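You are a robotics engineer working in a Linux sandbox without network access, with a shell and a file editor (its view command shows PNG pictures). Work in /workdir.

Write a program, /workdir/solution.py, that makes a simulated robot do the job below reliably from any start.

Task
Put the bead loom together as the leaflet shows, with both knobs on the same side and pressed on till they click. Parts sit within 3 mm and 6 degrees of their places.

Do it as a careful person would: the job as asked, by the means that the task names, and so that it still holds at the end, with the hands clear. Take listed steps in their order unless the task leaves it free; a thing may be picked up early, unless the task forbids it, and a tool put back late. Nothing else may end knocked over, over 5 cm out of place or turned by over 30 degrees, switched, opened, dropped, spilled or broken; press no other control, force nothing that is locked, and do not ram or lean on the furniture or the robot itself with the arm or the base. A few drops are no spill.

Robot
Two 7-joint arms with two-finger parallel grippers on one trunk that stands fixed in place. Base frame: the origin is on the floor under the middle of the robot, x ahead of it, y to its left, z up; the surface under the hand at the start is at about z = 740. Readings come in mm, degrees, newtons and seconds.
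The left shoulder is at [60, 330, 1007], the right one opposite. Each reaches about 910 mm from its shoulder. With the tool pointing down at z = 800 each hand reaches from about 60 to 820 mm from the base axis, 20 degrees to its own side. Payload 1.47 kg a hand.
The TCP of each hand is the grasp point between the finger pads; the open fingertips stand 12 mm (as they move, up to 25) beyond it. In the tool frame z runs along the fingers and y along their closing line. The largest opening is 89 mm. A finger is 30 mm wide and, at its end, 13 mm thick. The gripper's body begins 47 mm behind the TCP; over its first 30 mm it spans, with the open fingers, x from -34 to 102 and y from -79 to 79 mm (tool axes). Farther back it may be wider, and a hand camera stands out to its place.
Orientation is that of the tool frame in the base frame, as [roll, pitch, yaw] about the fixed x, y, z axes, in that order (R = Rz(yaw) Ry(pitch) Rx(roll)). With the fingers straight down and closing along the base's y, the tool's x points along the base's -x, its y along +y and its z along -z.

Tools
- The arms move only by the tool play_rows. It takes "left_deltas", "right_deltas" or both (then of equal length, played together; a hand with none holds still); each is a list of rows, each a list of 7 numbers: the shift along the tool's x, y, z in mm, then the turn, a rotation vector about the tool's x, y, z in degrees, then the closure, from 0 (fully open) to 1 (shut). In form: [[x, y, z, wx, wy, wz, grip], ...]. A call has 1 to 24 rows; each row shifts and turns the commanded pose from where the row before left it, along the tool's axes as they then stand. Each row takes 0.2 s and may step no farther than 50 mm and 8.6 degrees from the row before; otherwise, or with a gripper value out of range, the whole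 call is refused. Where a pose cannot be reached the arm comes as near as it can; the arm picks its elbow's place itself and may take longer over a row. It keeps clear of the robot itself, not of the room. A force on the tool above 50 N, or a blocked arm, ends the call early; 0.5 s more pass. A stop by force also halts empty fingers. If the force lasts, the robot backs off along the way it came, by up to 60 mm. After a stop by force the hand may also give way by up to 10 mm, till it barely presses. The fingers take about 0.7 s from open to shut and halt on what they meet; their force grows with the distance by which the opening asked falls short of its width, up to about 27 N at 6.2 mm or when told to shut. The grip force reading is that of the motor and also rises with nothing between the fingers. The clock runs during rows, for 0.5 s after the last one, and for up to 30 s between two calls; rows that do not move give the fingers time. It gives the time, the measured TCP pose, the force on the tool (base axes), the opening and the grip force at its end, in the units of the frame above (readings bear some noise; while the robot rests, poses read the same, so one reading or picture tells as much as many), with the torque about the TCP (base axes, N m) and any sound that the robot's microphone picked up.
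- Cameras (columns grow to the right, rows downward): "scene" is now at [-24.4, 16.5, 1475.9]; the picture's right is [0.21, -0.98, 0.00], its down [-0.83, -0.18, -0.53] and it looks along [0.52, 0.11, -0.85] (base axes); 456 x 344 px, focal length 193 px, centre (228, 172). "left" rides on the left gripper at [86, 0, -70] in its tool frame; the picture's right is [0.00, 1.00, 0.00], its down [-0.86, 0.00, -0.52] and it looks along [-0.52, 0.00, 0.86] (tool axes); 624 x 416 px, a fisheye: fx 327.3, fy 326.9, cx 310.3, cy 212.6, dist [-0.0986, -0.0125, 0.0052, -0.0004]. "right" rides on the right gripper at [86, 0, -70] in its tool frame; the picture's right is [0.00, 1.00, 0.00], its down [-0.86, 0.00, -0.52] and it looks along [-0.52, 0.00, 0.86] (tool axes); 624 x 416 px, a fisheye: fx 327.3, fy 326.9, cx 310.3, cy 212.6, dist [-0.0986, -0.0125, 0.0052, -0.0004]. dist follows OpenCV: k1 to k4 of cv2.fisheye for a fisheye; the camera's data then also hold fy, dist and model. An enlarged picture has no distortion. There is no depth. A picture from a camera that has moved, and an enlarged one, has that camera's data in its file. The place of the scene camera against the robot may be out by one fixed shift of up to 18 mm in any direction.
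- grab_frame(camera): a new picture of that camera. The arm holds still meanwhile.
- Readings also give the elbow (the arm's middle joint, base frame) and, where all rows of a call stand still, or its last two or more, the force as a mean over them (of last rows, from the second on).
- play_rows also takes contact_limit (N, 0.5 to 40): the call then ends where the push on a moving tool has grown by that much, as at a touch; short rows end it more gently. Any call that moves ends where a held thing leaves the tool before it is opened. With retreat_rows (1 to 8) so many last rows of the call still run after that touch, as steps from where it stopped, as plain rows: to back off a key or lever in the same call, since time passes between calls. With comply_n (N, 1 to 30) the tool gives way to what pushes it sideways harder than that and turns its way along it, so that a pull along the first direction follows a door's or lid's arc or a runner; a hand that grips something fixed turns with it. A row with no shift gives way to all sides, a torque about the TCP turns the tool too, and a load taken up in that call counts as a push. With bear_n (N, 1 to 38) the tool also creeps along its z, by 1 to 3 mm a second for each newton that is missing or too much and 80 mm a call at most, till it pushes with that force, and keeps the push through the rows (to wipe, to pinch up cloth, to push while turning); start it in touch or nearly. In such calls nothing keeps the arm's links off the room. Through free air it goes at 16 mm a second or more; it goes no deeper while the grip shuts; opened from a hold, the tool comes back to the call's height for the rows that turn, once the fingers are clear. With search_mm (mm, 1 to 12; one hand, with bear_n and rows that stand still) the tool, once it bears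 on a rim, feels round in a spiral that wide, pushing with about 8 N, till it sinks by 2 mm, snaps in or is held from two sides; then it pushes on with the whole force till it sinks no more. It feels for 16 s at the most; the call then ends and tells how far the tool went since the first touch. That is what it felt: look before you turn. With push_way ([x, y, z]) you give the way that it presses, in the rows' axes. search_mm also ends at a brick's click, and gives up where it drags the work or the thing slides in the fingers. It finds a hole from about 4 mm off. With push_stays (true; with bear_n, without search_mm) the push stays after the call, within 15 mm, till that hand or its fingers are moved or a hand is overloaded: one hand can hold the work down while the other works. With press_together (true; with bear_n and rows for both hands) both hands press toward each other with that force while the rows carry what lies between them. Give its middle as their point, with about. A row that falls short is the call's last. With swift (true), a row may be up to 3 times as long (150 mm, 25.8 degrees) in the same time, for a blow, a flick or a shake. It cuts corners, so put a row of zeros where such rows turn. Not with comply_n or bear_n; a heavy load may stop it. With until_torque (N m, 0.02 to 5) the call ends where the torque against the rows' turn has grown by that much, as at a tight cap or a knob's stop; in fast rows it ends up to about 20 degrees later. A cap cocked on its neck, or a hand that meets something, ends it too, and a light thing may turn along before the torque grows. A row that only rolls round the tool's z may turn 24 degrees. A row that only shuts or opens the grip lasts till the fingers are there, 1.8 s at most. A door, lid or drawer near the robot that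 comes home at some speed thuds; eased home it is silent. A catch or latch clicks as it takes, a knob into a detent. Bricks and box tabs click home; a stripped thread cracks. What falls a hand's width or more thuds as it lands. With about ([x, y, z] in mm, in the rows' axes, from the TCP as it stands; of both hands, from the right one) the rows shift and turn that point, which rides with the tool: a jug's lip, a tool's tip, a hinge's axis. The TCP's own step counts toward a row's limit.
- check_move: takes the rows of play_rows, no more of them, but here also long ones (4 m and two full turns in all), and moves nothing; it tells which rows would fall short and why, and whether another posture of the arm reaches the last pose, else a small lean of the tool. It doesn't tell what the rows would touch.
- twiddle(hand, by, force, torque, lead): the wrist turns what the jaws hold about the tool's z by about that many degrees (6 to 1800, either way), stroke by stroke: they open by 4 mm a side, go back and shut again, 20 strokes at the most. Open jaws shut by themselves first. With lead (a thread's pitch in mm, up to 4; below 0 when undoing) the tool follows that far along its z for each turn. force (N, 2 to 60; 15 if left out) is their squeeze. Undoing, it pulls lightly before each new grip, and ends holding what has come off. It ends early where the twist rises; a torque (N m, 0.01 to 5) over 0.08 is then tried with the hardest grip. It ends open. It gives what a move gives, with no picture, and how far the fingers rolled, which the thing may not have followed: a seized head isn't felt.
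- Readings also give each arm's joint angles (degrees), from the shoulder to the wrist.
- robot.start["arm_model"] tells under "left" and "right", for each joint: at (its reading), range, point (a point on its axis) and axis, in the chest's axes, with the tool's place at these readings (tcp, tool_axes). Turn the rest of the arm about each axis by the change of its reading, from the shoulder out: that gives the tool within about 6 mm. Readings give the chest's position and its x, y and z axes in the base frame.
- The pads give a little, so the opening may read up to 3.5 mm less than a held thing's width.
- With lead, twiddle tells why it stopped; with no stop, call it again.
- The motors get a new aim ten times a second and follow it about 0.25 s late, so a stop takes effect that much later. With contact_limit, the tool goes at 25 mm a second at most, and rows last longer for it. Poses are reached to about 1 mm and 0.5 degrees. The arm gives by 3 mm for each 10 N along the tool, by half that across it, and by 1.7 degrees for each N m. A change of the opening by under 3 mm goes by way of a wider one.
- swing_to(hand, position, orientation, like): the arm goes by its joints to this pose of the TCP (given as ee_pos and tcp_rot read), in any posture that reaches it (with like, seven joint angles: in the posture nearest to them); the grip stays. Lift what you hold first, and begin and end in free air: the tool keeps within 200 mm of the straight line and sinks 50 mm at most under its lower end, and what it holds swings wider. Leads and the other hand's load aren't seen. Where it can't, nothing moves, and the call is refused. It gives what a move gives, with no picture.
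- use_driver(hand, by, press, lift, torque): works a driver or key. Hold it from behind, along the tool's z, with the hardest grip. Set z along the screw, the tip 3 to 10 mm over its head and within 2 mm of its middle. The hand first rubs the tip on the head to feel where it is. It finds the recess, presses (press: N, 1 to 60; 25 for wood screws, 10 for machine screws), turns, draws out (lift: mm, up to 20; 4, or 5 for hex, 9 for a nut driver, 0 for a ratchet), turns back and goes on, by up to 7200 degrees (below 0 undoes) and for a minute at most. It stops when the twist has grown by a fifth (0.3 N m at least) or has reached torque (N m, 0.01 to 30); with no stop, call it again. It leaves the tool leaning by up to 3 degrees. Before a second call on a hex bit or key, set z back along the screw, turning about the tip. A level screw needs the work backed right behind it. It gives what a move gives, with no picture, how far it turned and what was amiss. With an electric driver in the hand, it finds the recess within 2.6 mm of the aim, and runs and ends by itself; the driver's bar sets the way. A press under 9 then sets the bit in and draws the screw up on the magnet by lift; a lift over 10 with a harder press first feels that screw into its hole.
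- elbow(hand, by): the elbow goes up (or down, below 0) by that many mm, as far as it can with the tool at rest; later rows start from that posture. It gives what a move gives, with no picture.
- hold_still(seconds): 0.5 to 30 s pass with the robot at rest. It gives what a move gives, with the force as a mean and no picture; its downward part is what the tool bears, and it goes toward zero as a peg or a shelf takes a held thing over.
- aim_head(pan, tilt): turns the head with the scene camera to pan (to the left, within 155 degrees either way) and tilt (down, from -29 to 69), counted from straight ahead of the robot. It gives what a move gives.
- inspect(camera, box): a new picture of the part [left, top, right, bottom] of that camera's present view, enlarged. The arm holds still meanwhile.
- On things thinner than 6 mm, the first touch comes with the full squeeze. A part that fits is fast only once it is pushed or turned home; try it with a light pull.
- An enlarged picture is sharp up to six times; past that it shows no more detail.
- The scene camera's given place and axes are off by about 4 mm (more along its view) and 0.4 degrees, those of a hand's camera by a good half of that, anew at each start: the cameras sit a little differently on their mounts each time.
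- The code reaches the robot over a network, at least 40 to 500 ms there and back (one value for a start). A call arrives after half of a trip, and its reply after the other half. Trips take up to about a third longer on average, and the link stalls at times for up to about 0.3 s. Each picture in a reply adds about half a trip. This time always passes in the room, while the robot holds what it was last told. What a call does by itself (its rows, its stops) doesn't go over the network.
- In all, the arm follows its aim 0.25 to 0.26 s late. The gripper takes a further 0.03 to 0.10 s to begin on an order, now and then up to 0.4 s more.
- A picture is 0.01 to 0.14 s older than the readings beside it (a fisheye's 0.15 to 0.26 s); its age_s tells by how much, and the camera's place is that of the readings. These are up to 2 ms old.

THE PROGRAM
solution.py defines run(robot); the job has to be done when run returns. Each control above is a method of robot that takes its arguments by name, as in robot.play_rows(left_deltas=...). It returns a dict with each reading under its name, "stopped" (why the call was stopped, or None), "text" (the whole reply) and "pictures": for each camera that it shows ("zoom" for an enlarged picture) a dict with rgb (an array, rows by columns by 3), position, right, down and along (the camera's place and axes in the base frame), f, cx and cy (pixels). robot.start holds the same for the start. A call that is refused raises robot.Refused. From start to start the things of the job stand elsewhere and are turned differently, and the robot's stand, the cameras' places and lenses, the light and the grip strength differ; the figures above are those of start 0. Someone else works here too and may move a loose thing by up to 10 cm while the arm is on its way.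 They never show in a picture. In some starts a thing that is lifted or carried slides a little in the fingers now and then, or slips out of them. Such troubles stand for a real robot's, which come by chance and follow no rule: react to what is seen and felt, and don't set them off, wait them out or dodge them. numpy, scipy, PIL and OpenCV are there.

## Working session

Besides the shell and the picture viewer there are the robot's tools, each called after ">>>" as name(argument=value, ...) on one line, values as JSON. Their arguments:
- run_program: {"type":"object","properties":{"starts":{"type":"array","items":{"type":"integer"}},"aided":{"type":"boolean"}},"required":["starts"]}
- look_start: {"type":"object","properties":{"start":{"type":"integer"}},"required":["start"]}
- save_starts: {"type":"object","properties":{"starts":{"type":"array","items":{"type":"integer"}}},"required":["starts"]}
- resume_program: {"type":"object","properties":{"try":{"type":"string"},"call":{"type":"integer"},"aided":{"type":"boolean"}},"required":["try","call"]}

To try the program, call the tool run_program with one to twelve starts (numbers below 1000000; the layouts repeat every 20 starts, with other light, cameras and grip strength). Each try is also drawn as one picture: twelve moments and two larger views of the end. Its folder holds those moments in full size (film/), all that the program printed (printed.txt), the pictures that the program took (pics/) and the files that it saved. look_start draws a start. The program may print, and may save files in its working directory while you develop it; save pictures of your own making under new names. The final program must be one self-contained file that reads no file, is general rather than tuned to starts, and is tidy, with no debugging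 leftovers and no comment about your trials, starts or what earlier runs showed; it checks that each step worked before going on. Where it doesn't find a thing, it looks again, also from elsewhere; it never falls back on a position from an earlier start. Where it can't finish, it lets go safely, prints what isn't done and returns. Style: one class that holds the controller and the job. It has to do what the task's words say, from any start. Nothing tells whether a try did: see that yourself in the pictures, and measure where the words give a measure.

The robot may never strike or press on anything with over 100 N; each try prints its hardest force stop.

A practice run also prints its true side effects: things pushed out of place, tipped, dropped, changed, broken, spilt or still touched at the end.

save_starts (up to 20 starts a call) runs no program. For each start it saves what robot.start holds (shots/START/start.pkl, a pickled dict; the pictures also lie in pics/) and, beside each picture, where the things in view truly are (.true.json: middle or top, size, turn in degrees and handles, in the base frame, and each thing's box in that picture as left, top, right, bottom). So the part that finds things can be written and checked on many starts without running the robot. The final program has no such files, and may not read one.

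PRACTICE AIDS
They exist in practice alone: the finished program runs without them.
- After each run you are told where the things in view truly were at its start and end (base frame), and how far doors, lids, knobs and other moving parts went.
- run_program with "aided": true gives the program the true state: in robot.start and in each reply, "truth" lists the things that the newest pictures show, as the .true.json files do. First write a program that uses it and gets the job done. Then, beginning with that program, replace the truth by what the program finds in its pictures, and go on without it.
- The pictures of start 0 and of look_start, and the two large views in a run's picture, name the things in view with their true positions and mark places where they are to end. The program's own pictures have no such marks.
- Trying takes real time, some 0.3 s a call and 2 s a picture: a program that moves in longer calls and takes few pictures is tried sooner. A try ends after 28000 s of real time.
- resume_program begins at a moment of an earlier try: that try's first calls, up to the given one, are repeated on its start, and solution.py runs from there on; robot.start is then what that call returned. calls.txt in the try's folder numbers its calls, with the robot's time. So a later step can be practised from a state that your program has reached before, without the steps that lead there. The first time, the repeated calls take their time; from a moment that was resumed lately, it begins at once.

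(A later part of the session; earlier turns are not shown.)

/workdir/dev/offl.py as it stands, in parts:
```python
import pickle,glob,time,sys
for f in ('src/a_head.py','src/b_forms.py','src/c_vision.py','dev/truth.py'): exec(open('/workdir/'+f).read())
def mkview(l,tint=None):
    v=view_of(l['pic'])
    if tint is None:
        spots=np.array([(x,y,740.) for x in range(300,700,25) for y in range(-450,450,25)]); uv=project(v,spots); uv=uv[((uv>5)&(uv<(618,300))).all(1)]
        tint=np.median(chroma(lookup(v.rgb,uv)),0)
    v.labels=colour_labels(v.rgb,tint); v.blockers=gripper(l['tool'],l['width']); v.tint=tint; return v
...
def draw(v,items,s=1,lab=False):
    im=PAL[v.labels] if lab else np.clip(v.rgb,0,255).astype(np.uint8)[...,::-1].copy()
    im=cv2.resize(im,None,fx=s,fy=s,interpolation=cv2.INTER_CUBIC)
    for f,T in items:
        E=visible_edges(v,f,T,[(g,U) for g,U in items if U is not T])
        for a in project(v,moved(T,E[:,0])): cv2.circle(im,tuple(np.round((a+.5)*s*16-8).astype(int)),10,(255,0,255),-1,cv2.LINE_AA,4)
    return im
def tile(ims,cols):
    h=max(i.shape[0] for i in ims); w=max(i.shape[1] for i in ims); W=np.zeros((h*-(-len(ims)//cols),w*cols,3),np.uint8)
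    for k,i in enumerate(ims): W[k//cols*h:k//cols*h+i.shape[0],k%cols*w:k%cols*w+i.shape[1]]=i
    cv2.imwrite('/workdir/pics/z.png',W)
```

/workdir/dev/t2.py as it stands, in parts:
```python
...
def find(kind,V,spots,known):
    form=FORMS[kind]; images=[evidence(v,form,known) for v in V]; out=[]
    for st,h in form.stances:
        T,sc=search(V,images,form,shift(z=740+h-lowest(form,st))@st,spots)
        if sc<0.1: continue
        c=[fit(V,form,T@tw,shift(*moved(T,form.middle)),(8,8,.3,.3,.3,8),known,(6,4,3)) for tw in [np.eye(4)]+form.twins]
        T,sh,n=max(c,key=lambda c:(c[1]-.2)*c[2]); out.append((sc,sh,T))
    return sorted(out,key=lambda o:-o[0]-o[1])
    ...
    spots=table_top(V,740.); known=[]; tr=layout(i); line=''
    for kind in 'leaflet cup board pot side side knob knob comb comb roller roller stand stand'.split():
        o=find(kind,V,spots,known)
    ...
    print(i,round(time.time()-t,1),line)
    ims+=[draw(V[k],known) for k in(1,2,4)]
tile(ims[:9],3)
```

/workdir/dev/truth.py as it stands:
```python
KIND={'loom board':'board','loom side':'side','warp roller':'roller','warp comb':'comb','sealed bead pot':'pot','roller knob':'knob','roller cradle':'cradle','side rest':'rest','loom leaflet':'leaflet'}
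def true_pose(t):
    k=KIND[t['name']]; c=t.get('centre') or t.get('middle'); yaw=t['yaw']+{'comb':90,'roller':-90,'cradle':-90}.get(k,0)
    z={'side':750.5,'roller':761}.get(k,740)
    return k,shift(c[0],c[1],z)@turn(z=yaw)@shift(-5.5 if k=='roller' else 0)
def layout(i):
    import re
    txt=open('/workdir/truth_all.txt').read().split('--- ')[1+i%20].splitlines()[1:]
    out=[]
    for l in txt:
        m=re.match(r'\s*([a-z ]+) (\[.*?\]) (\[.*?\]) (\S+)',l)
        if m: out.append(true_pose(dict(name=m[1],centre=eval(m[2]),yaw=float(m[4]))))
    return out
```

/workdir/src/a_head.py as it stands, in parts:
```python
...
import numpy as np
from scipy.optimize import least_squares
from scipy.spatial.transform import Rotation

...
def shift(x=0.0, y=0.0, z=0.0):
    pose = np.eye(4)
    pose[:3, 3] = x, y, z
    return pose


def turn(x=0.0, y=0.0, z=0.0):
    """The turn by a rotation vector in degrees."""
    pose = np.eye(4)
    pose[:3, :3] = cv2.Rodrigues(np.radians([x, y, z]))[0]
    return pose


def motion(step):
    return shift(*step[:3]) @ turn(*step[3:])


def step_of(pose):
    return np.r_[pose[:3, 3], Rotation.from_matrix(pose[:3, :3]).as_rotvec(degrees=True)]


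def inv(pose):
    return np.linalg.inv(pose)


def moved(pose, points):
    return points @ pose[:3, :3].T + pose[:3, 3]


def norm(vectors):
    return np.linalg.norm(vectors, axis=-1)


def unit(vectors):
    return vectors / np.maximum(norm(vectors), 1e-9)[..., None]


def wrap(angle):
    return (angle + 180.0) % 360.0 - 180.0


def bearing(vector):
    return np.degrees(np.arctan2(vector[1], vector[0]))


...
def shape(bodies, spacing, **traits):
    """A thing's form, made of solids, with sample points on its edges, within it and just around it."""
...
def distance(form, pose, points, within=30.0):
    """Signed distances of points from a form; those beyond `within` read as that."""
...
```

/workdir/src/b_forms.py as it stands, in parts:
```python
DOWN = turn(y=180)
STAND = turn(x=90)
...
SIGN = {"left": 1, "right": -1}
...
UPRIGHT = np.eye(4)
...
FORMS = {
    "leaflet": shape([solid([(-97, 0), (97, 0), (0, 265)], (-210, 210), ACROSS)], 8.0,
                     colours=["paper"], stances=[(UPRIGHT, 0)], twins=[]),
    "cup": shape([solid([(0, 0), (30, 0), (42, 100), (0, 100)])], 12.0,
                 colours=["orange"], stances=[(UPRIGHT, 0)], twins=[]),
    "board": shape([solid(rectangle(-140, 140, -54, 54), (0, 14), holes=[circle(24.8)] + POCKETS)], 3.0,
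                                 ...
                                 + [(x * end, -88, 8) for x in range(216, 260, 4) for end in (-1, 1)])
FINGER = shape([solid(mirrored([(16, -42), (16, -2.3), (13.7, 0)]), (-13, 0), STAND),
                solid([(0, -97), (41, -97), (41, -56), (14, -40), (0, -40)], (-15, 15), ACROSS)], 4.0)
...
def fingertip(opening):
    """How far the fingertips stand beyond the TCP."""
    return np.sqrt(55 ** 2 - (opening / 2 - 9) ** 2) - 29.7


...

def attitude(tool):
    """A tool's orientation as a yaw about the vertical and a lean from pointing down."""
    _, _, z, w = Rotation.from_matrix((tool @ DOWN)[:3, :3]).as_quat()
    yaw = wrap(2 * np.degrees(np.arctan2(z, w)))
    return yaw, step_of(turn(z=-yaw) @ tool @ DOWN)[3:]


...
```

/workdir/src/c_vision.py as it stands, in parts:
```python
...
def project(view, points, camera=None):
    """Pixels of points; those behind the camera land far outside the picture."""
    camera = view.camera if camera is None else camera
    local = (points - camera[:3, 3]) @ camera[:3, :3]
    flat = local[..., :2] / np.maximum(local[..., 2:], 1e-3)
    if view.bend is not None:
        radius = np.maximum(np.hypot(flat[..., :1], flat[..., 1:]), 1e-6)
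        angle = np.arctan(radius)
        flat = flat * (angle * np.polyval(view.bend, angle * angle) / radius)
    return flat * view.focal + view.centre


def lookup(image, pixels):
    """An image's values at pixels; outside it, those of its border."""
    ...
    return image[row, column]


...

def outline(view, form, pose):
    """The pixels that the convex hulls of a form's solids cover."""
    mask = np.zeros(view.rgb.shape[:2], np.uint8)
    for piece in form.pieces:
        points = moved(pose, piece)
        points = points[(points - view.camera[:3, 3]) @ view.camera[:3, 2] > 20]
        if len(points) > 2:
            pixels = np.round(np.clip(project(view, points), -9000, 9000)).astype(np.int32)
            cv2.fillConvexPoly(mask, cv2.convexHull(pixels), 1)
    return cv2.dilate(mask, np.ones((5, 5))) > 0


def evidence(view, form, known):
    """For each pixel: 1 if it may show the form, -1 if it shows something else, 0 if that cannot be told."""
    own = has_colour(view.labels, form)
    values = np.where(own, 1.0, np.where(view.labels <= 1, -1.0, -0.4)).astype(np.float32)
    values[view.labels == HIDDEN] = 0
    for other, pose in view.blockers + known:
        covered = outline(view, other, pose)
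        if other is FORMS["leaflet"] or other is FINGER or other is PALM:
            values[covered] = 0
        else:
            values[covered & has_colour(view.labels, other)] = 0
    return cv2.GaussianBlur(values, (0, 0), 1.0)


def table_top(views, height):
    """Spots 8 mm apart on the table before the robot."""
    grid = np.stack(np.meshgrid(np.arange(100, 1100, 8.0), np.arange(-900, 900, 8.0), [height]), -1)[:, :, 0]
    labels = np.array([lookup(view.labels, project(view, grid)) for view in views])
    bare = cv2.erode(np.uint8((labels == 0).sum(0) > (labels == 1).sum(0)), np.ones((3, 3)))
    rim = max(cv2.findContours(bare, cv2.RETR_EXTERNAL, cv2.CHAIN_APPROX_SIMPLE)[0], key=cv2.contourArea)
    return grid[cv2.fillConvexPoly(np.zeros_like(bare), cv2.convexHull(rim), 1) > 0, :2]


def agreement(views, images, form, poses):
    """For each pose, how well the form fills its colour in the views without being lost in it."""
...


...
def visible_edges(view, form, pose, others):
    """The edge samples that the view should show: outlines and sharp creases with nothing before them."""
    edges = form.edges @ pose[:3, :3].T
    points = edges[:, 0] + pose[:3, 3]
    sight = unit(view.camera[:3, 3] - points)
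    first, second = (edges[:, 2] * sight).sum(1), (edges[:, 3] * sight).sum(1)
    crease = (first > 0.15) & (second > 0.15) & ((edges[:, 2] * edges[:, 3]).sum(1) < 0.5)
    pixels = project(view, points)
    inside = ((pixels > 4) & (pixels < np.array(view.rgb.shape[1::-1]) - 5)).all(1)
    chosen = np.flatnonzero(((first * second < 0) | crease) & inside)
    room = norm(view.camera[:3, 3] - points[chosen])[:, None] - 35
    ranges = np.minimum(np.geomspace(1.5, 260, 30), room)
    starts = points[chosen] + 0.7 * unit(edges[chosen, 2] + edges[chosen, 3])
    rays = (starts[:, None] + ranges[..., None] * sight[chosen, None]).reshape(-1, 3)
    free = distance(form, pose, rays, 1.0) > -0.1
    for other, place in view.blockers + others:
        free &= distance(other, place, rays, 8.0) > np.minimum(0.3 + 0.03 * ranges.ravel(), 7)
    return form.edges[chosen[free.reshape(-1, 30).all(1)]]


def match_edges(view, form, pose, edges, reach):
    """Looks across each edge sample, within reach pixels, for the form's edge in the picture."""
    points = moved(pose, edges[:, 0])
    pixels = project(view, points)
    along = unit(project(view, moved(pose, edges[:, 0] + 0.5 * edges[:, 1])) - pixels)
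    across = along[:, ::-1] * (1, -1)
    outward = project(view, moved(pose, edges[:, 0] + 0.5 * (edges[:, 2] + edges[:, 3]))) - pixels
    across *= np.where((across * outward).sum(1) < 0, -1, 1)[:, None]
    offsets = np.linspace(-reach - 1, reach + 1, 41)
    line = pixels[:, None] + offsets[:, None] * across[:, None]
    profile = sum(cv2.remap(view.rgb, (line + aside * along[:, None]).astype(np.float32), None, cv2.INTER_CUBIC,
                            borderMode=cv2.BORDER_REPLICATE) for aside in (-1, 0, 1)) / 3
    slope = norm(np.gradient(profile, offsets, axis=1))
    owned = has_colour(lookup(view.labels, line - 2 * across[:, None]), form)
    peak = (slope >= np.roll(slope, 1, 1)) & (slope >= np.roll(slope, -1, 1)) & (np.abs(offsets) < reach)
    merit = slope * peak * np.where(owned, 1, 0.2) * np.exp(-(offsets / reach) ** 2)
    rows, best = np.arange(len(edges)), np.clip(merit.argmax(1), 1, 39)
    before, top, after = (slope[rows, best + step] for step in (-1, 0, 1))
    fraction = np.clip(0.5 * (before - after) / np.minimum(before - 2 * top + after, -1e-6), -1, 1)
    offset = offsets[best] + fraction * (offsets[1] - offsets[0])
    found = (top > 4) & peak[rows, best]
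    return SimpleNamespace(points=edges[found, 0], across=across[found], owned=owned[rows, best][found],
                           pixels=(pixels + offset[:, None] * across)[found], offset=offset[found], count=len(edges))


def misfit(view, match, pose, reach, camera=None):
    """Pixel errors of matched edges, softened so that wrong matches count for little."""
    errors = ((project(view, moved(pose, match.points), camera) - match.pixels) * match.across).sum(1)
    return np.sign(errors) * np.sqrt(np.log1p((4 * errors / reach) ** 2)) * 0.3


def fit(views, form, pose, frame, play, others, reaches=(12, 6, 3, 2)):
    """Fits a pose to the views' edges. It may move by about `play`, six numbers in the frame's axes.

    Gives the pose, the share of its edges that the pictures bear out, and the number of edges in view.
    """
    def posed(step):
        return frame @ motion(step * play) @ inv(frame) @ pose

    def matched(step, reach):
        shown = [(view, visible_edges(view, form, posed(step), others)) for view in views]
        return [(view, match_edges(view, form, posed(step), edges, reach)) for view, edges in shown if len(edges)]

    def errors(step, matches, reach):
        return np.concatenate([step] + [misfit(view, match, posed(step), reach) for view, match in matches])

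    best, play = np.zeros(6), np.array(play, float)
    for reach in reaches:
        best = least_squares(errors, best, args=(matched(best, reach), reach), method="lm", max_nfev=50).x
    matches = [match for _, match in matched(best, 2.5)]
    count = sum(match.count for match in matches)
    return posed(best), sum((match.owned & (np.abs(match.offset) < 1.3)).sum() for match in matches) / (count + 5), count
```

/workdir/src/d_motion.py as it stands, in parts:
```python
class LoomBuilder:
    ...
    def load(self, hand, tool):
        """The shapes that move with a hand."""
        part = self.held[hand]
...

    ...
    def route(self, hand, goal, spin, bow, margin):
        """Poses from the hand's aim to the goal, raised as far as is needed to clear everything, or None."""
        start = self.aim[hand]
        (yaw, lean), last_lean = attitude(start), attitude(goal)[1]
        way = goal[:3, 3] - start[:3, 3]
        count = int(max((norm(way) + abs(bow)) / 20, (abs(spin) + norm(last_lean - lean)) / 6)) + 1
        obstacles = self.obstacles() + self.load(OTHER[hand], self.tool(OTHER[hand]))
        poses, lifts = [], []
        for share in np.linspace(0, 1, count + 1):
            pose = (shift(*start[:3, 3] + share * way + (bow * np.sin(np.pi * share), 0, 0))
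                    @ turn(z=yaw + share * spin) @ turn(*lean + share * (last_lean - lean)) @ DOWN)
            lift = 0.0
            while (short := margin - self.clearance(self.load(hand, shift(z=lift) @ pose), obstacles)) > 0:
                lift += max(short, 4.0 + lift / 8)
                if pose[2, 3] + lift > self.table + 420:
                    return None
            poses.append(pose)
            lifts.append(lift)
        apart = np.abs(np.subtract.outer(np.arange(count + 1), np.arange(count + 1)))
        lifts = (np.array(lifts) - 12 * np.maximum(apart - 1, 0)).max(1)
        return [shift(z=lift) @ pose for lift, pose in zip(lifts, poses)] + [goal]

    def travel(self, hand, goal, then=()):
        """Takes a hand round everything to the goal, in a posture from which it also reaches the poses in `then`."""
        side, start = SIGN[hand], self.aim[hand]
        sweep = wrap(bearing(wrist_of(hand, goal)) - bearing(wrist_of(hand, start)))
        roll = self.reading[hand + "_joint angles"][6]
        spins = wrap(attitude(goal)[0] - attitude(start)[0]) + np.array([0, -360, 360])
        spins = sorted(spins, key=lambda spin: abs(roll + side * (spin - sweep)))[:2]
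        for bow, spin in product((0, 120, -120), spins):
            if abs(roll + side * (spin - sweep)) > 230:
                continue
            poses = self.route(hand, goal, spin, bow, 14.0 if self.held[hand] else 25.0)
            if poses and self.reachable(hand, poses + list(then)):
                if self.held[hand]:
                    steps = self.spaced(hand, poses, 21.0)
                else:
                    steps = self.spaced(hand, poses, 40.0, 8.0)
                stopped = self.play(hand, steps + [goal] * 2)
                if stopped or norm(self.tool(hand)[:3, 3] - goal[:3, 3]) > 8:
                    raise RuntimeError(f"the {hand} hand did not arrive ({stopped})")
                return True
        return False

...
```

View /workdir/pics/z.png

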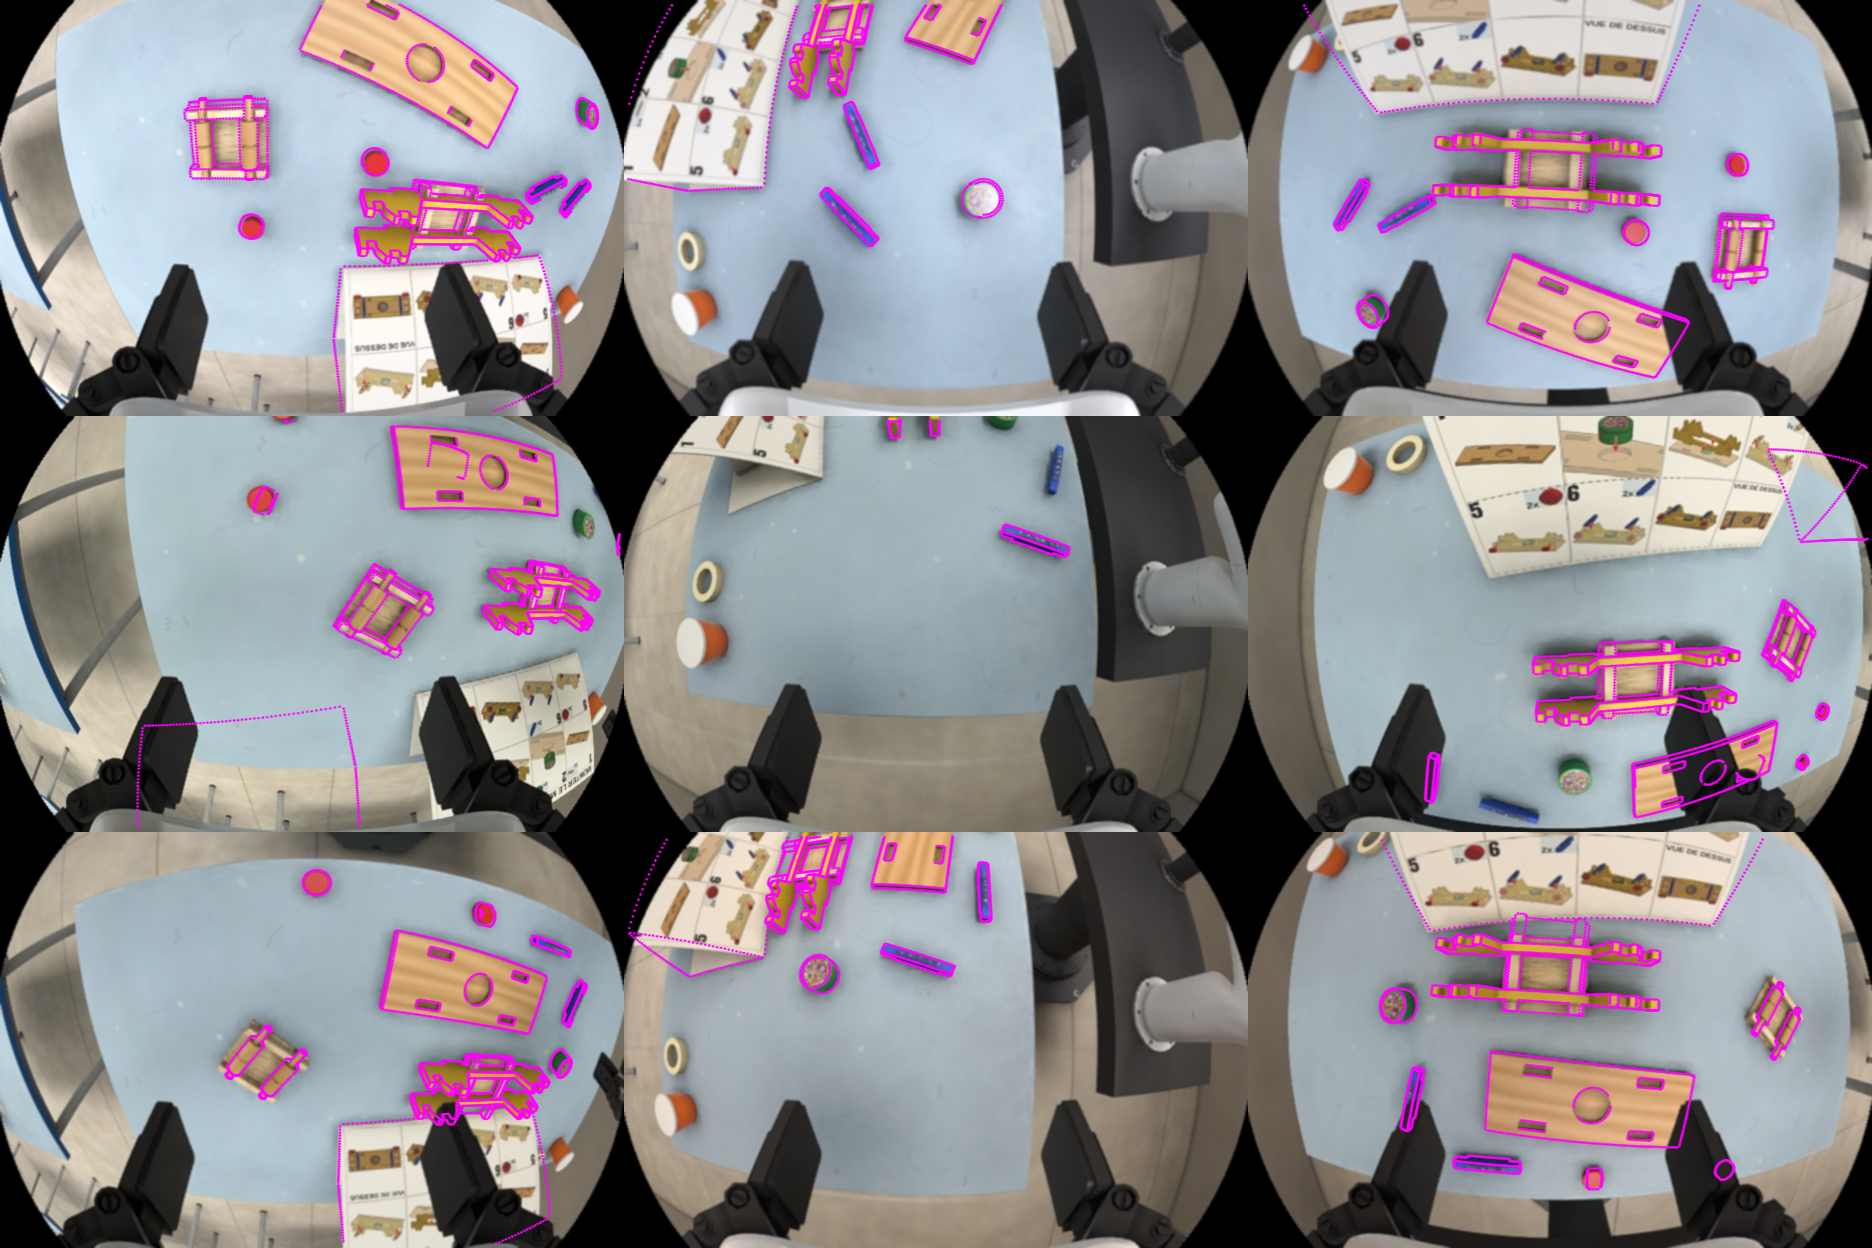

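```bash
cd /workdir; python3 - <<'E'
s=open('src/c_vision.py').read()
s=s.replace('''    room = norm(view.camera[:3, 3] - points[chosen])[:, None] - 35
    ranges = np.minimum(np.geomspace(1.5, 260, 30), room)
''','''    room = norm(view.camera[:3, 3] - points[chosen])[:, None]
    ranges = np.hstack([np.minimum(np.geomspace(1.5, 130, 22), room - 40),
                        np.maximum(room - np.linspace(50, 150, 8), 1.5)])
''').replace("np.minimum(0.3 + 0.03 * ranges.ravel(), 7)","np.minimum(0.3 + 0.03 * ranges.ravel(), 3)").replace("rays, 8.0)","rays, 4.0)")
s=s.replace('''def outline(view, form, pose):
    """The pixels that the convex hulls of a form's solids cover."""
    mask = np.zeros(view.rgb.shape[:2], np.uint8)
    for piece in form.pieces:
        points = moved(pose, piece)
''','''def covered_by(view, clouds):
    """The pixels within the convex hulls of some clouds of points."""
    mask = np.zeros(view.rgb.shape[:2], np.uint8)
    for points in clouds:
''').replace("covered = outline(view, other, pose)","covered = covered_by(view, [moved(pose, piece) for piece in other.pieces])")
s=s.replace('''    return grid[cv2.fillConvexPoly(np.zeros_like(bare), cv2.convexHull(rim), 1) > 0, :2]
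''','''    spots = grid[cv2.fillConvexPoly(np.zeros_like(bare), cv2.convexHull(rim), 1) > 0]
    for view in views:
        view.labels[(view.labels < 3) & ~covered_by(view, [spots])] = 0
    return spots[:, :2]
''').replace('"""Spots 8 mm apart on the table before the robot."""','"""Spots 8 mm apart on the table before the robot. The floor beyond it loses its colour in the views."""')
s=s.replace('''    local = (points - camera[:3, 3]) @ camera[:3, :3]
    flat = local[..., :2] / np.maximum(local[..., 2:], 1e-3)
    if view.bend is not None:
        radius = np.maximum(np.hypot(flat[..., :1], flat[..., 1:]), 1e-6)
        angle = np.arctan(radius)
        flat = flat * (angle * np.polyval(view.bend, angle * angle) / radius)
    return flat * view.focal + view.centre
''','''    right, down, along = camera[:3, :3].T @ (points.reshape(-1, 3) - camera[:3, 3]).T
    scale = 1 / np.maximum(along, 1e-3)
    if view.bend is not None:
        radius = np.sqrt(right * right + down * down) + 1e-6
        angle = np.arctan(radius * scale)
        scale = angle * np.polyval(view.bend, angle * angle) / radius
    pixels = np.stack([right * scale, down * scale], -1) * view.focal + view.centre
    return pixels.reshape(points.shape[:-1] + (2,))
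''')
open('src/c_vision.py','w').write(s)
E
sed -i 's/leaflet cup board pot side side knob knob comb comb roller roller stand stand/leaflet cup board pot side side knob knob comb comb roller roller/' dev/t2.py
python3 -m cProfile -s tottime dev/t2.py 4 2 2>&1 | head -24
```

```text
4 26.8  |leaflet 0.68 0.42 3mm 0d cup NONE |board 0.17 0.95 3mm 0d |pot 0.27 0.00(0.27 0.00) 324mm 0d FLIP |side 0.62 0.78 0mm 1d |side 0.61 0.73 1mm 1d |knob 0.50 0.75(0.49 0.60) 1mm 0d |knob 0.36 0.33(0.32 0.35) 18mm 0d FLIP |comb 0.14 0.67 1mm 1d comb NONE |roller 0.57 0.72(0.52 0.44) 1mm 0d |roller 0.53 0.65(0.48 0.49) 1mm 1d
2 26.6  |leaflet 0.71 0.53 4mm 0d cup NONE |board 0.39 0.85 1mm 0d |pot 0.44 0.81(0.38 0.65) 1mm 0d |side 0.64 0.90(0.22 0.00) 2mm 0d |side 0.61 0.88(0.12 0.19) 1mm 1d |knob 0.58 0.97(0.52 0.63) 1mm 0d |knob 0.44 0.94(0.37 0.57) 1mm 0d |comb 0.26 0.75 29mm 0d FLIP |comb 0.25 0.78 0mm 1d |roller 0.62 0.64(0.59 0.46) 0mm 1d |roller 0.62 0.65(0.58 0.60) 2mm 0d
         7326250 function calls (7307746 primitive calls) in 57.366 seconds

   Ordered by: internal time

   ncalls  tottime  percall  cumtime  percall filename:lineno(function)
    81235   11.013    0.000   17.392    0.000 <string>:9(project)
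    75283    4.885    0.000    4.885    0.000 {Rodrigues}
   122730    3.504    0.000    3.504    0.000 {method 'reduce' of 'numpy.ufunc' objects}
    81235    2.848    0.000    3.888    0.000 _polynomial_impl.py:711(polyval)
    13799    2.529    0.000    5.209    0.000 <string>:160(distance)
    72814    2.085    0.000   13.858    0.000 <string>:176(misfit)
    75279    1.850    0.000    3.713    0.000 _linalg.py:557(inv)
    81237    1.650    0.000    1.810    0.000 shape_base.py:380(stack)
    82328    1.530    0.000    1.530    0.000 <string>:42(moved)
    75239    1.511    0.000    8.741    0.000 <string>:30(motion)
     1407    1.488    0.001    7.790    0.006 <string>:130(visible_edges)
     3221    1.402    0.000    1.940    0.001 <string>:22(lookup)
    75239    0.994    0.000   13.722    0.000 <string>:187(posed)
    75283    0.869    0.000    6.169    0.000 <string>:23(turn)
   151139    0.842    0.000    1.132    0.000 _twodim_base_impl.py:176(eye)
     3075    0.796    0.000    0.796    0.000 {remap}
    83270    0.758    0.000    0.925    0.000 numeric.py:98(zeros_like)
```

```bash
cd /workdir; python3 - <<'E'
s=open('src/c_vision.py').read()
a=s.index('    found = (top > 4)')
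s=s[:a]+'''    found = (top > 4) & peak[rows, best]
    slopes = ((project(view, points + 0.1 * np.eye(3)[:, None]) - pixels) * across).sum(-1).T / 0.1
    return SimpleNamespace(points=points[found], slopes=slopes[found], offset=offset[found],
                           owned=owned[rows, best][found], count=len(edges))


def matches_of(views, form, pose, others, reach):
    shown = [(view, visible_edges(view, form, pose, others)) for view in views]
    return [(view, match_edges(view, form, pose, edges, reach)) for view, edges in shown if len(edges)]


def effects(match, frame):
    """By how many pixels each matched edge moves for each mm and degree that the thing moves in the frame's axes."""
    turning = np.radians(np.cross(match.points - frame[:3, 3], match.slopes))
    return np.hstack([match.slopes @ frame[:3, :3], turning @ frame[:3, :3]])


def adjusted(step, play, rows, offsets, reach):
    """One round of least squares in which wrong matches count for little and the step stays within about `play`."""
    change = np.zeros(len(step))
    for scale in reach * np.array([1.0, 0.5, 0.35, 0.25, 0.25]):
        weights = (1.2 / reach) ** 2 / (1 + ((offsets - rows @ change) / scale) ** 2)
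        change = np.linalg.solve((rows.T * weights) @ rows + np.diag(play ** -2),
                                 rows.T @ (weights * offsets) - step / play ** 2)
    return step + change


def fit(views, form, pose, frame, play, others, reaches=(14, 8, 5, 3, 2)):
    """Fits a pose to the views' edges. It may move by about `play`, six numbers in the frame's axes.

    Gives the pose, the share of its edges that the pictures bear out, and the number of edges in view.
    """
    step, fitted = np.zeros(6), pose
    for reach in reaches:
        matches = [match for _, match in matches_of(views, form, fitted, others, reach)]
        if not matches:
            return SimpleNamespace(pose=pose, share=0.0, count=0)
        rows = np.vstack([effects(match, frame @ shift(*step[:3])) for match in matches])
        step = adjusted(step, np.array(play, float), rows, np.concatenate([match.offset for match in matches]), reach)
        fitted = frame @ motion(step) @ inv(frame) @ pose
    matches = [match for _, match in matches_of(views, form, fitted, others, 2.5)]
    count = sum(match.count for match in matches)
    good = sum((match.owned & (np.abs(match.offset) < 1.3)).sum() for match in matches)
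    return SimpleNamespace(pose=fitted, share=good / (count + 3), count=count)


'''
open('src/c_vision.py','w').write(s)
s=open('src/a_head.py').read().replace("from scipy.optimize import least_squares\n","")
open('src/a_head.py','w').write(s)
s=open('dev/t2.py').read().replace("T,sh,n=max(c,key=lambda c:(c[1]-.2)*c[2]); out.append((sc,sh,T))","c=max(c,key=lambda c:(c.share-.2)*c.count); out.append((sc,c.share,c.pose))")
open('dev/t2.py','w').write(s)
E
python3 dev/t2.py 4 2;  cat > dev/t3.py <<'E'
exec(open('dev/offl.py').read())
L=pickle.load(open(f'runs/014_start4/log.pkl','rb')); V=[mkview(l) for l in L]; spots=table_top(V,740.)
for k,T in layout(4):
    if k in('pot','comb','board'):
        f=FORMS[k]; im=[evidence(v,f,[]) for v in V]
        print(k,T[:2,3],norm(spots-T[:2,3]).min(),agreement(V,im,f,T[None]),[(round(float(lookup(i,project(v,moved(T,f.core))).mean()),2),round(float(np.maximum(0,lookup(i,project(v,moved(T,f.halo)))).mean()),2)) for v,i in zip(V,im)])
tile([draw(v,[],lab=True) for v in V],3)
E
python3 dev/t3.py
```

```text
4 8.5  |leaflet 0.68 0.44 3mm 0d cup NONE |board 0.17 0.95 2mm 0d |pot 0.27 0.00(0.27 0.00) 322mm 0d FLIP |side 0.62 0.78 0mm 1d |side 0.61 0.73 1mm 1d |knob 0.50 0.74(0.49 0.61) 1mm 0d |knob 0.36 0.34(0.32 0.36) 18mm 0d FLIP |comb 0.14 0.68 1mm 1d comb NONE |roller 0.57 0.73(0.52 0.42) 1mm 0d |roller 0.53 0.67(0.48 0.49) 1mm 1d
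2 10.1  |leaflet 0.71 0.52 4mm 0d cup NONE |board 0.39 0.85 1mm 0d |pot 0.44 0.82(0.38 0.64) 1mm 0d |side 0.64 0.90(0.22 0.00) 2mm 0d |side 0.61 0.87(0.12 0.20) 1mm 0d |knob 0.58 0.97(0.52 0.64) 1mm 0d |knob 0.44 0.95(0.37 0.56) 1mm 0d |comb 0.26 0.74 29mm 0d FLIP |comb 0.25 0.78 0mm 1d |roller 0.62 0.63(0.59 0.48) 0mm 1d |roller 0.62 0.66(0.58 0.60) 2mm 0d
board [ 301. -201.] 3.1622776601683795 [0.1278535] [(0.01, 0.33), (0.99, 0.76), (-0.41, 0.0), (1.0, 0.73), (0.18, 0.13), (0.22, 0.19)]
pot [327.  34.] 3.605551275463989 [0.17561544] [(-0.6, 0.0), (0.91, 0.45), (0.75, 0.46), (-0.6, 0.0), (0.59, 0.14), (0.69, 0.27)]
comb [251. 135.] 3.1622776601683795 [-0.32116973] [(-0.6, 0.0), (0.07, 0.02), (0.47, 0.22), (-0.6, 0.0), (0.0, 0.0), (0.0, 0.0)]
comb [299. 261.] 1.4142135623730951 [0.08417501] [(0.61, 0.27), (-0.01, 0.0), (0.53, 0.19), (-0.6, 0.0), (0.0, 0.0), (0.0, 0.0)]
```

```bash
cd /workdir; python3 - <<'E'
s=open('src/c_vision.py').read()
s=s.replace("    return cv2.GaussianBlur(values, (0, 0), 1.0)\n","    values = cv2.GaussianBlur(values, (0, 0), 1.0)\n    values[[0, -1]] = values[:, [0, -1]] = 0\n    return values\n")
open('src/c_vision.py','w').write(s)
E
python3 dev/t2.py 4 2 7 5 6 9; python3 - <<'E'
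exec(open('/workdir/dev/offl.py').read())
from scipy.optimize import least_squares
# cup size from the orange blobs
for i in (4,7,9,2):
    L=pickle.load(open(f'runs/014_start{i}/log.pkl','rb')); V=[mkview(l) for l in L]; spots=table_top(V,740.)
    g=np.stack(np.meshgrid(np.arange(550,1050,4.),np.arange(300,800,4.),np.arange(742,900,4.)),-1).reshape(-1,3)
    lab=np.array([lookup(v.labels,project(v,g)) for v in V]); ok=((lab==5).sum(0)>=2)&((lab==0).sum(0)==0)
    print(i,g[ok].min(0) if ok.any() else None,g[ok].max(0) if ok.any() else None,spots.min(0),spots.max(0))
E
```

```text
4 11.4  |leaflet 0.77 0.42 3mm 0d cup NONE |board 0.42 0.96 2mm 0d |pot 0.65 0.83(0.54 0.58) 1mm 0d |side 0.66 0.79 0mm 1d |side 0.63 0.73 0mm 1d |knob 0.72 0.75(0.70 0.61) 1mm 0d |knob 0.51 0.34(0.45 0.35) 18mm 0d FLIP |comb 0.49 0.52(0.12 0.30) 1mm 1d |comb 0.48 0.68 1mm 1d |roller 0.68 0.66(0.62 0.52) 0mm 1d |roller 0.64 0.71(0.59 0.49) 1mm 0d
2 11.2  |leaflet 0.76 0.52 4mm 0d cup NONE |board 0.46 0.85 1mm 0d |pot 0.64 0.79(0.59 0.64) 1mm 0d |side 0.66 0.90(0.20 0.18) 2mm 0d |side 0.68 0.88(0.13 0.19) 1mm 1d |knob 0.70 0.97(0.63 0.63) 1mm 0d |knob 0.69 0.96(0.62 0.55) 1mm 0d |comb 0.47 0.74 29mm 0d FLIP |comb 0.42 0.78 0mm 1d |roller 0.70 0.65(0.67 0.46) 0mm 0d |roller 0.68 0.68(0.64 0.60) 1mm 0d
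7 13.3  |leaflet 0.77 0.42 3mm 0d cup NONE |board 0.43 0.90 2mm 0d |pot 0.62 0.78(0.58 0.57) 1mm 0d |side 0.64 0.78 1mm 0d |side 0.63 0.76 1mm 0d |knob 0.72 0.89(0.66 0.54) 1mm 0d |knob 0.70 0.92(0.66 0.53) 1mm 0d |comb 0.60 0.66(0.39 0.63) 29mm 0d FLIP |comb 0.58 0.67(0.16 0.46) 3mm 1d |roller 0.69 0.67(0.66 0.50) 1mm 0d |roller 0.65 0.63(0.63 0.47) 1mm 0d
5 13.4  |leaflet 0.76 0.59 [883.   1.] cup NONE |board 0.44 0.86 1mm 0d |pot 0.62 0.77(0.53 0.65) 0mm 0d |side 0.64 0.74(0.22 0.33) 2mm 0d |side 0.60 0.73(0.18 0.32) 1mm 0d |knob 0.71 0.78(0.65 0.61) 3mm 0d |knob 0.68 0.80(0.65 0.66) 2mm 0d |comb 0.59 0.80(0.12 0.35) 0mm 0d |comb 0.51 0.74(0.11 0.36) 1mm 0d |roller 0.64 0.53(0.63 0.47) 2mm 0d |roller 0.65 0.49(0.65 0.47) 11mm 0d
6 12.1  |leaflet 0.70 0.54 [ 837. -126.] cup NONE |board 0.46 0.93 1mm 0d |pot 0.65 0.83(0.58 0.59) 1mm 0d |side 0.64 0.85(0.53 0.26) 1mm 0d |side 0.59 0.83(0.49 0.23) 1mm 0d |knob 0.74 0.92(0.69 0.59) 1mm 0d |knob 0.74 0.89(0.67 0.69) 1mm 0d |comb 0.62 0.68(0.34 0.41) 1mm 0d |comb 0.55 0.70(0.28 0.50) 2mm 1d |roller 0.64 0.63(0.64 0.54) 2mm 1d |roller 0.61 0.70(0.59 0.54) 1mm 2d
9 10.9  |leaflet 0.77 0.54 [880. -90.] cup NONE |board 0.44 0.80 1mm 0d |pot 0.64 0.78(0.62 0.61) 1mm 0d |side 0.63 0.80(0.16 0.27) 1mm 0d |side 0.65 0.83 1mm 0d |knob 0.73 0.89(0.72 0.76) 1mm 0d |knob 0.73 0.88(0.73 0.78) 1mm 0d |comb 0.60 0.57(0.10 0.36) 29mm 0d FLIP |comb 0.55 0.60(0.11 0.35) 29mm 0d FLIP |roller 0.67 0.68(0.63 0.47) 1mm 0d |roller 0.66 0.73(0.61 0.47) 1mm 0d
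4 [730. 300. 742.] [826. 432. 842.] [ 204. -700.] [884. 484.]
7 [730. 340. 742.] [834. 488. 846.] [ 212. -636.] [884. 540.]
9 [838. 332. 742.] [1018.  496.  862.] [ 356. -644.] [1044.  540.]
2 [810. 468. 742.] [870. 528. 782.] [ 260. -588.] [932. 588.]
```

```bash
cd /workdir; python3 - <<'E'
s=open('src/b_forms.py').read()
s=s.replace('''FINGER = shape(''','''# The cup's lid is white, so it is known by its foot.
FORMS["cup"].core = FORMS["cup"].core[FORMS["cup"].core[:, 2] < 40]
FINGER = shape(''').replace("(30, 0), (42, 100), (0, 100)","(30, 0), (44, 100), (0, 100)")
open('src/b_forms.py','w').write(s)
E
sed "s/leaflet cup board pot side side knob knob comb comb roller roller/leaflet cup/; s/sc<0.1/sc<-0.9/; s/in(1,2,4)/in(2,)/" dev/t2.py > dev/t3.py; python3 dev/t3.py 0 1 2 3 4 5 6 7 8 9
```

```text
0 0.6  |leaflet 0.75 0.47 [790. 130.] |cup 0.65 0.19 [849. 551.]
1 0.7  |leaflet 0.63 0.12 [635. -82.] |cup 0.67 0.24 [906. 452.]
2 0.6  |leaflet 0.76 0.52 4mm 0d |cup 0.49 0.10 [854. 500.]
3 0.6  |leaflet 0.76 0.59 [875.  -4.] |cup 0.71 0.20 [899. 547.]
4 0.6  |leaflet 0.77 0.42 3mm 0d |cup 0.58 0.20 [801. 401.]
5 0.6  |leaflet 0.76 0.59 [883.   1.] |cup 0.68 0.21 [952. 449.]
6 0.6  |leaflet 0.70 0.54 [ 837. -126.] |cup 0.72 0.30 [949. 498.]
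7 0.7  |leaflet 0.77 0.42 3mm 0d |cup 0.62 0.23 [804. 452.]
8 0.6  |leaflet 0.69 0.48 4mm 0d |cup 0.69 0.24 [902. 505.]
9 0.6  |leaflet 0.77 0.54 [880. -90.] |cup 0.71 0.32 [952. 452.]
```

```bash
cd /workdir; python3 - <<'E'
s=open('src/b_forms.py').read()
a=s.index('def attitude(')
s=s[:a]+'''def yaw_of(tools):
    """How far tools are turned about the vertical from DOWN."""
    return np.degrees(np.arctan2(-tools[..., 1, 0] - tools[..., 0, 1], tools[..., 1, 1] - tools[..., 0, 0]))


def lean_of(tool):
    return step_of(turn(z=-yaw_of(tool)) @ tool @ DOWN)[3:]


def wrist_of(hand, tools):
    """The wrist's place as seen from the shoulder."""
    return tools[..., :3, 3] - 247 * tools[..., :3, 2] - (60, 330 * SIGN[hand], 1007)


def strain(hand, tools):
    """A rough measure of how awkward tool poses are for an arm: 0 is easy, 10 is out of reach."""
    wrist, axis = wrist_of(hand, tools), tools[..., :3, 2]
    span = norm(wrist - 76 * unit(wrist - (wrist * axis).sum(-1)[..., None] * axis))
    roll = np.abs(wrap(180 + SIGN[hand] * (yaw_of(tools) - bearing(wrist))))
    return (np.interp(span, (170, 250, 330, 520, 610, 632, 645), (10, 2, 0, 0, 1.5, 3, 10))
            + np.interp(roll, (60, 140, 180), (0, 0.5, 2.5)) + np.interp(wrist[..., 0], (-20, 60, 160), (10, 2, 0))
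            + np.interp(axis[..., 2], (-1, -0.6, -0.3, 0.1), (0, 0.8, 2.5, 10)))


def grips_of(form, pinches):
    """Ways to hold a part: the tool in the part's frame, the width between the pads, and a cost.

    A pinch is a frame whose y is the closing line, a width, and a test for the (x, z) where both pads can bear.
    """
    tools, widths, costs = [], [], []
    patch = np.array([(x, 0, z) for x in np.arange(-60.0, 61, 1.5) for z in np.arange(-60.0, 61, 1.5)])
    for frame, width, bears in pinches:
        face = patch[bears(patch[:, 0], patch[:, 2])]
        for angle, depth, aside in product(range(0, 360, 15), (3, 6.5, 10, 14, 20, 27), (-10, -5, 0, 5, 10)):
            pad = turn(y=angle) @ shift(aside, 0, depth)
            x, _, z = moved(inv(pad), face).T
            under = (np.abs(x) < 15) & (z < -1) & (z > -40)
            if under.sum() > 4:
                spread = min(np.hypot(x[under].std(), z[under].std()), 14)
                lever = abs(moved(inv(frame), form.middle)[0] - face[under, 0].mean())
                cost = (lever + 25) / (4 * spread + 1) + 4 / min(1 - z[under].mean(), 15) + abs(x[under].mean()) / 20
                tools += [frame @ pad @ shift(z=-fingertip(width)) @ turn(z=flip) for flip in (0, 180)]
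                widths += [width] * 2
                costs += [cost] * 2
    return SimpleNamespace(tools=np.array(tools), widths=np.array(widths), costs=np.array(costs) - min(costs))


def face_test(form, frame):
    return lambda x, z: distance(form, inv(frame), np.c_[x, 0 * x, z]) < 0


def equip(kind, symmetries, pinches):
    FORMS[kind].symmetries, FORMS[kind].grips = np.array(symmetries), grips_of(FORMS[kind], pinches)


SPINS = range(0, 360, 15)
equip("pot", [turn(z=angle) for angle in SPINS], [(shift(z=17), 48, lambda x, z: (x == 0) & (abs(z) < 16))])
equip("knob", [turn(z=angle) for angle in SPINS], [(shift(z=9.5), 32, lambda x, z: (x == 0) & (abs(z) < 7))])
equip("roller", [turn(x=angle) for angle in SPINS], [(UPRIGHT, 22, lambda x, z: (z == 0) & (abs(x) < 30))])
equip("side", [UPRIGHT, turn(z=180)],
      [(frame, 12, face_test(FORMS["side"], frame)) for frame in (shift(0, 0, 10), shift(66, 0, 28), shift(100, 0, 35))]
      + [(shift(0, 0, 10) @ STAND, 20, lambda x, z: (abs(x) < 55) & (abs(z) < 6))])
equip("comb", [UPRIGHT, turn(z=180)],
      [(frame, 12, face_test(FORMS["comb"], frame)) for frame in (shift(0, 0, 14), shift(32, 0, 16))]
      + [(shift(40, 0, 16) @ STAND, 16, lambda x, z: (abs(x) < 8) & (abs(z) < 6))])


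'''
open('src/b_forms.py','w').write(s)
s=open('src/a_head.py').read().replace("return np.degrees(np.arctan2(vector[1], vector[0]))","return np.degrees(np.arctan2(vectors[..., 1], vectors[..., 0]))").replace("def bearing(vector)","def bearing(vectors)")
open('src/a_head.py','w').write(s)
s=open('src/d_motion.py').read().replace("(yaw, lean), last_lean = attitude(start), attitude(goal)[1]","yaw, lean, last_lean = yaw_of(start), lean_of(start), lean_of(goal)").replace("wrap(attitude(goal)[0] - attitude(start)[0])","wrap(yaw_of(goal) - yaw_of(start))")
open('src/d_motion.py','w').write(s)
E
python3 - <<'E'
import time; t=time.time()
exec(open('/workdir/dev/offl.py').read()); print(time.time()-t)
for k in ('pot','knob','roller','side','comb'):
    g=FORMS[k].grips; print(k,len(g.costs),np.percentile(g.costs,[0,10,50,90]).round(2))
    i=[j for j in np.argsort(g.costs) if g.tools[j][2,2]<-.99][:16:2]; print([(g.tools[j][:3,3].round().tolist(),round(float(g.costs[j]),2)) for j in i])
print(yaw_of(turn(z=70)@DOWN@turn(y=40)),yaw_of(turn(z=-130)@DOWN@turn(x=40)))
E
```

```text
3.9792280197143555
pot 1440 [0.   0.1  0.56 0.98]
[([-0.0, 0.0, 20.0], 0.0), ([-0.0, 0.0, 26.0], 0.07), ([0.0, 0.0, 13.0], 0.07), ([-0.0, 0.0, 30.0], 0.21), ([-5.0, 0.0, 20.0], 0.25), ([5.0, 0.0, 20.0], 0.25), ([5.0, 0.0, 13.0], 0.32), ([-5.0, 0.0, 26.0], 0.32)]
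knob 1440 [0.   0.09 0.5  1.31]
[([0.0, 0.0, 7.0], 0.0), ([-0.0, 0.0, 20.0], 0.0), ([-0.0, 0.0, 14.0], 0.0), ([-0.0, 0.0, 24.0], 0.1), ([-5.0, 0.0, 7.0], 0.25), ([5.0, 0.0, 7.0], 0.25), ([-5.0, 0.0, 14.0], 0.25), ([5.0, 0.0, 20.0], 0.25)]
roller 1440 [0.   0.2  0.51 1.17]
[([5.0, 0.0, 11.0], 0.2), ([5.0, 0.0, -2.0], 0.2), ([5.0, 0.0, 5.0], 0.2), ([10.0, 0.0, 11.0], 0.29), ([10.0, 0.0, -2.0], 0.29), ([10.0, 0.0, 5.0], 0.29), ([5.0, 0.0, 15.0], 0.3), ([0.0, 0.0, -2.0], 0.38)]
side 5760 [0.   0.24 1.16 1.93]
[([-0.0, 0.0, 21.0], 0.12), ([-0.0, 0.0, 15.0], 0.12), ([0.0, 0.0, 8.0], 0.12), ([-0.0, 0.0, 25.0], 0.23), ([5.0, 0.0, 15.0], 0.24), ([-5.0, 0.0, 15.0], 0.24), ([5.0, 0.0, 21.0], 0.24), ([-5.0, 0.0, 21.0], 0.24)]
comb 4320 [0.   0.23 0.96 3.05]
[([-0.0, 0.0, 19.0], 0.06), ([-0.0, 0.0, 25.0], 0.08), ([0.0, 0.0, 12.0], 0.08), ([-0.0, 0.0, 29.0], 0.16), ([5.0, 0.0, 19.0], 0.18), ([-5.0, 0.0, 19.0], 0.18), ([-5.0, 0.0, 12.0], 0.19), ([5.0, 0.0, 25.0], 0.19)]
70.0 -130.0
```

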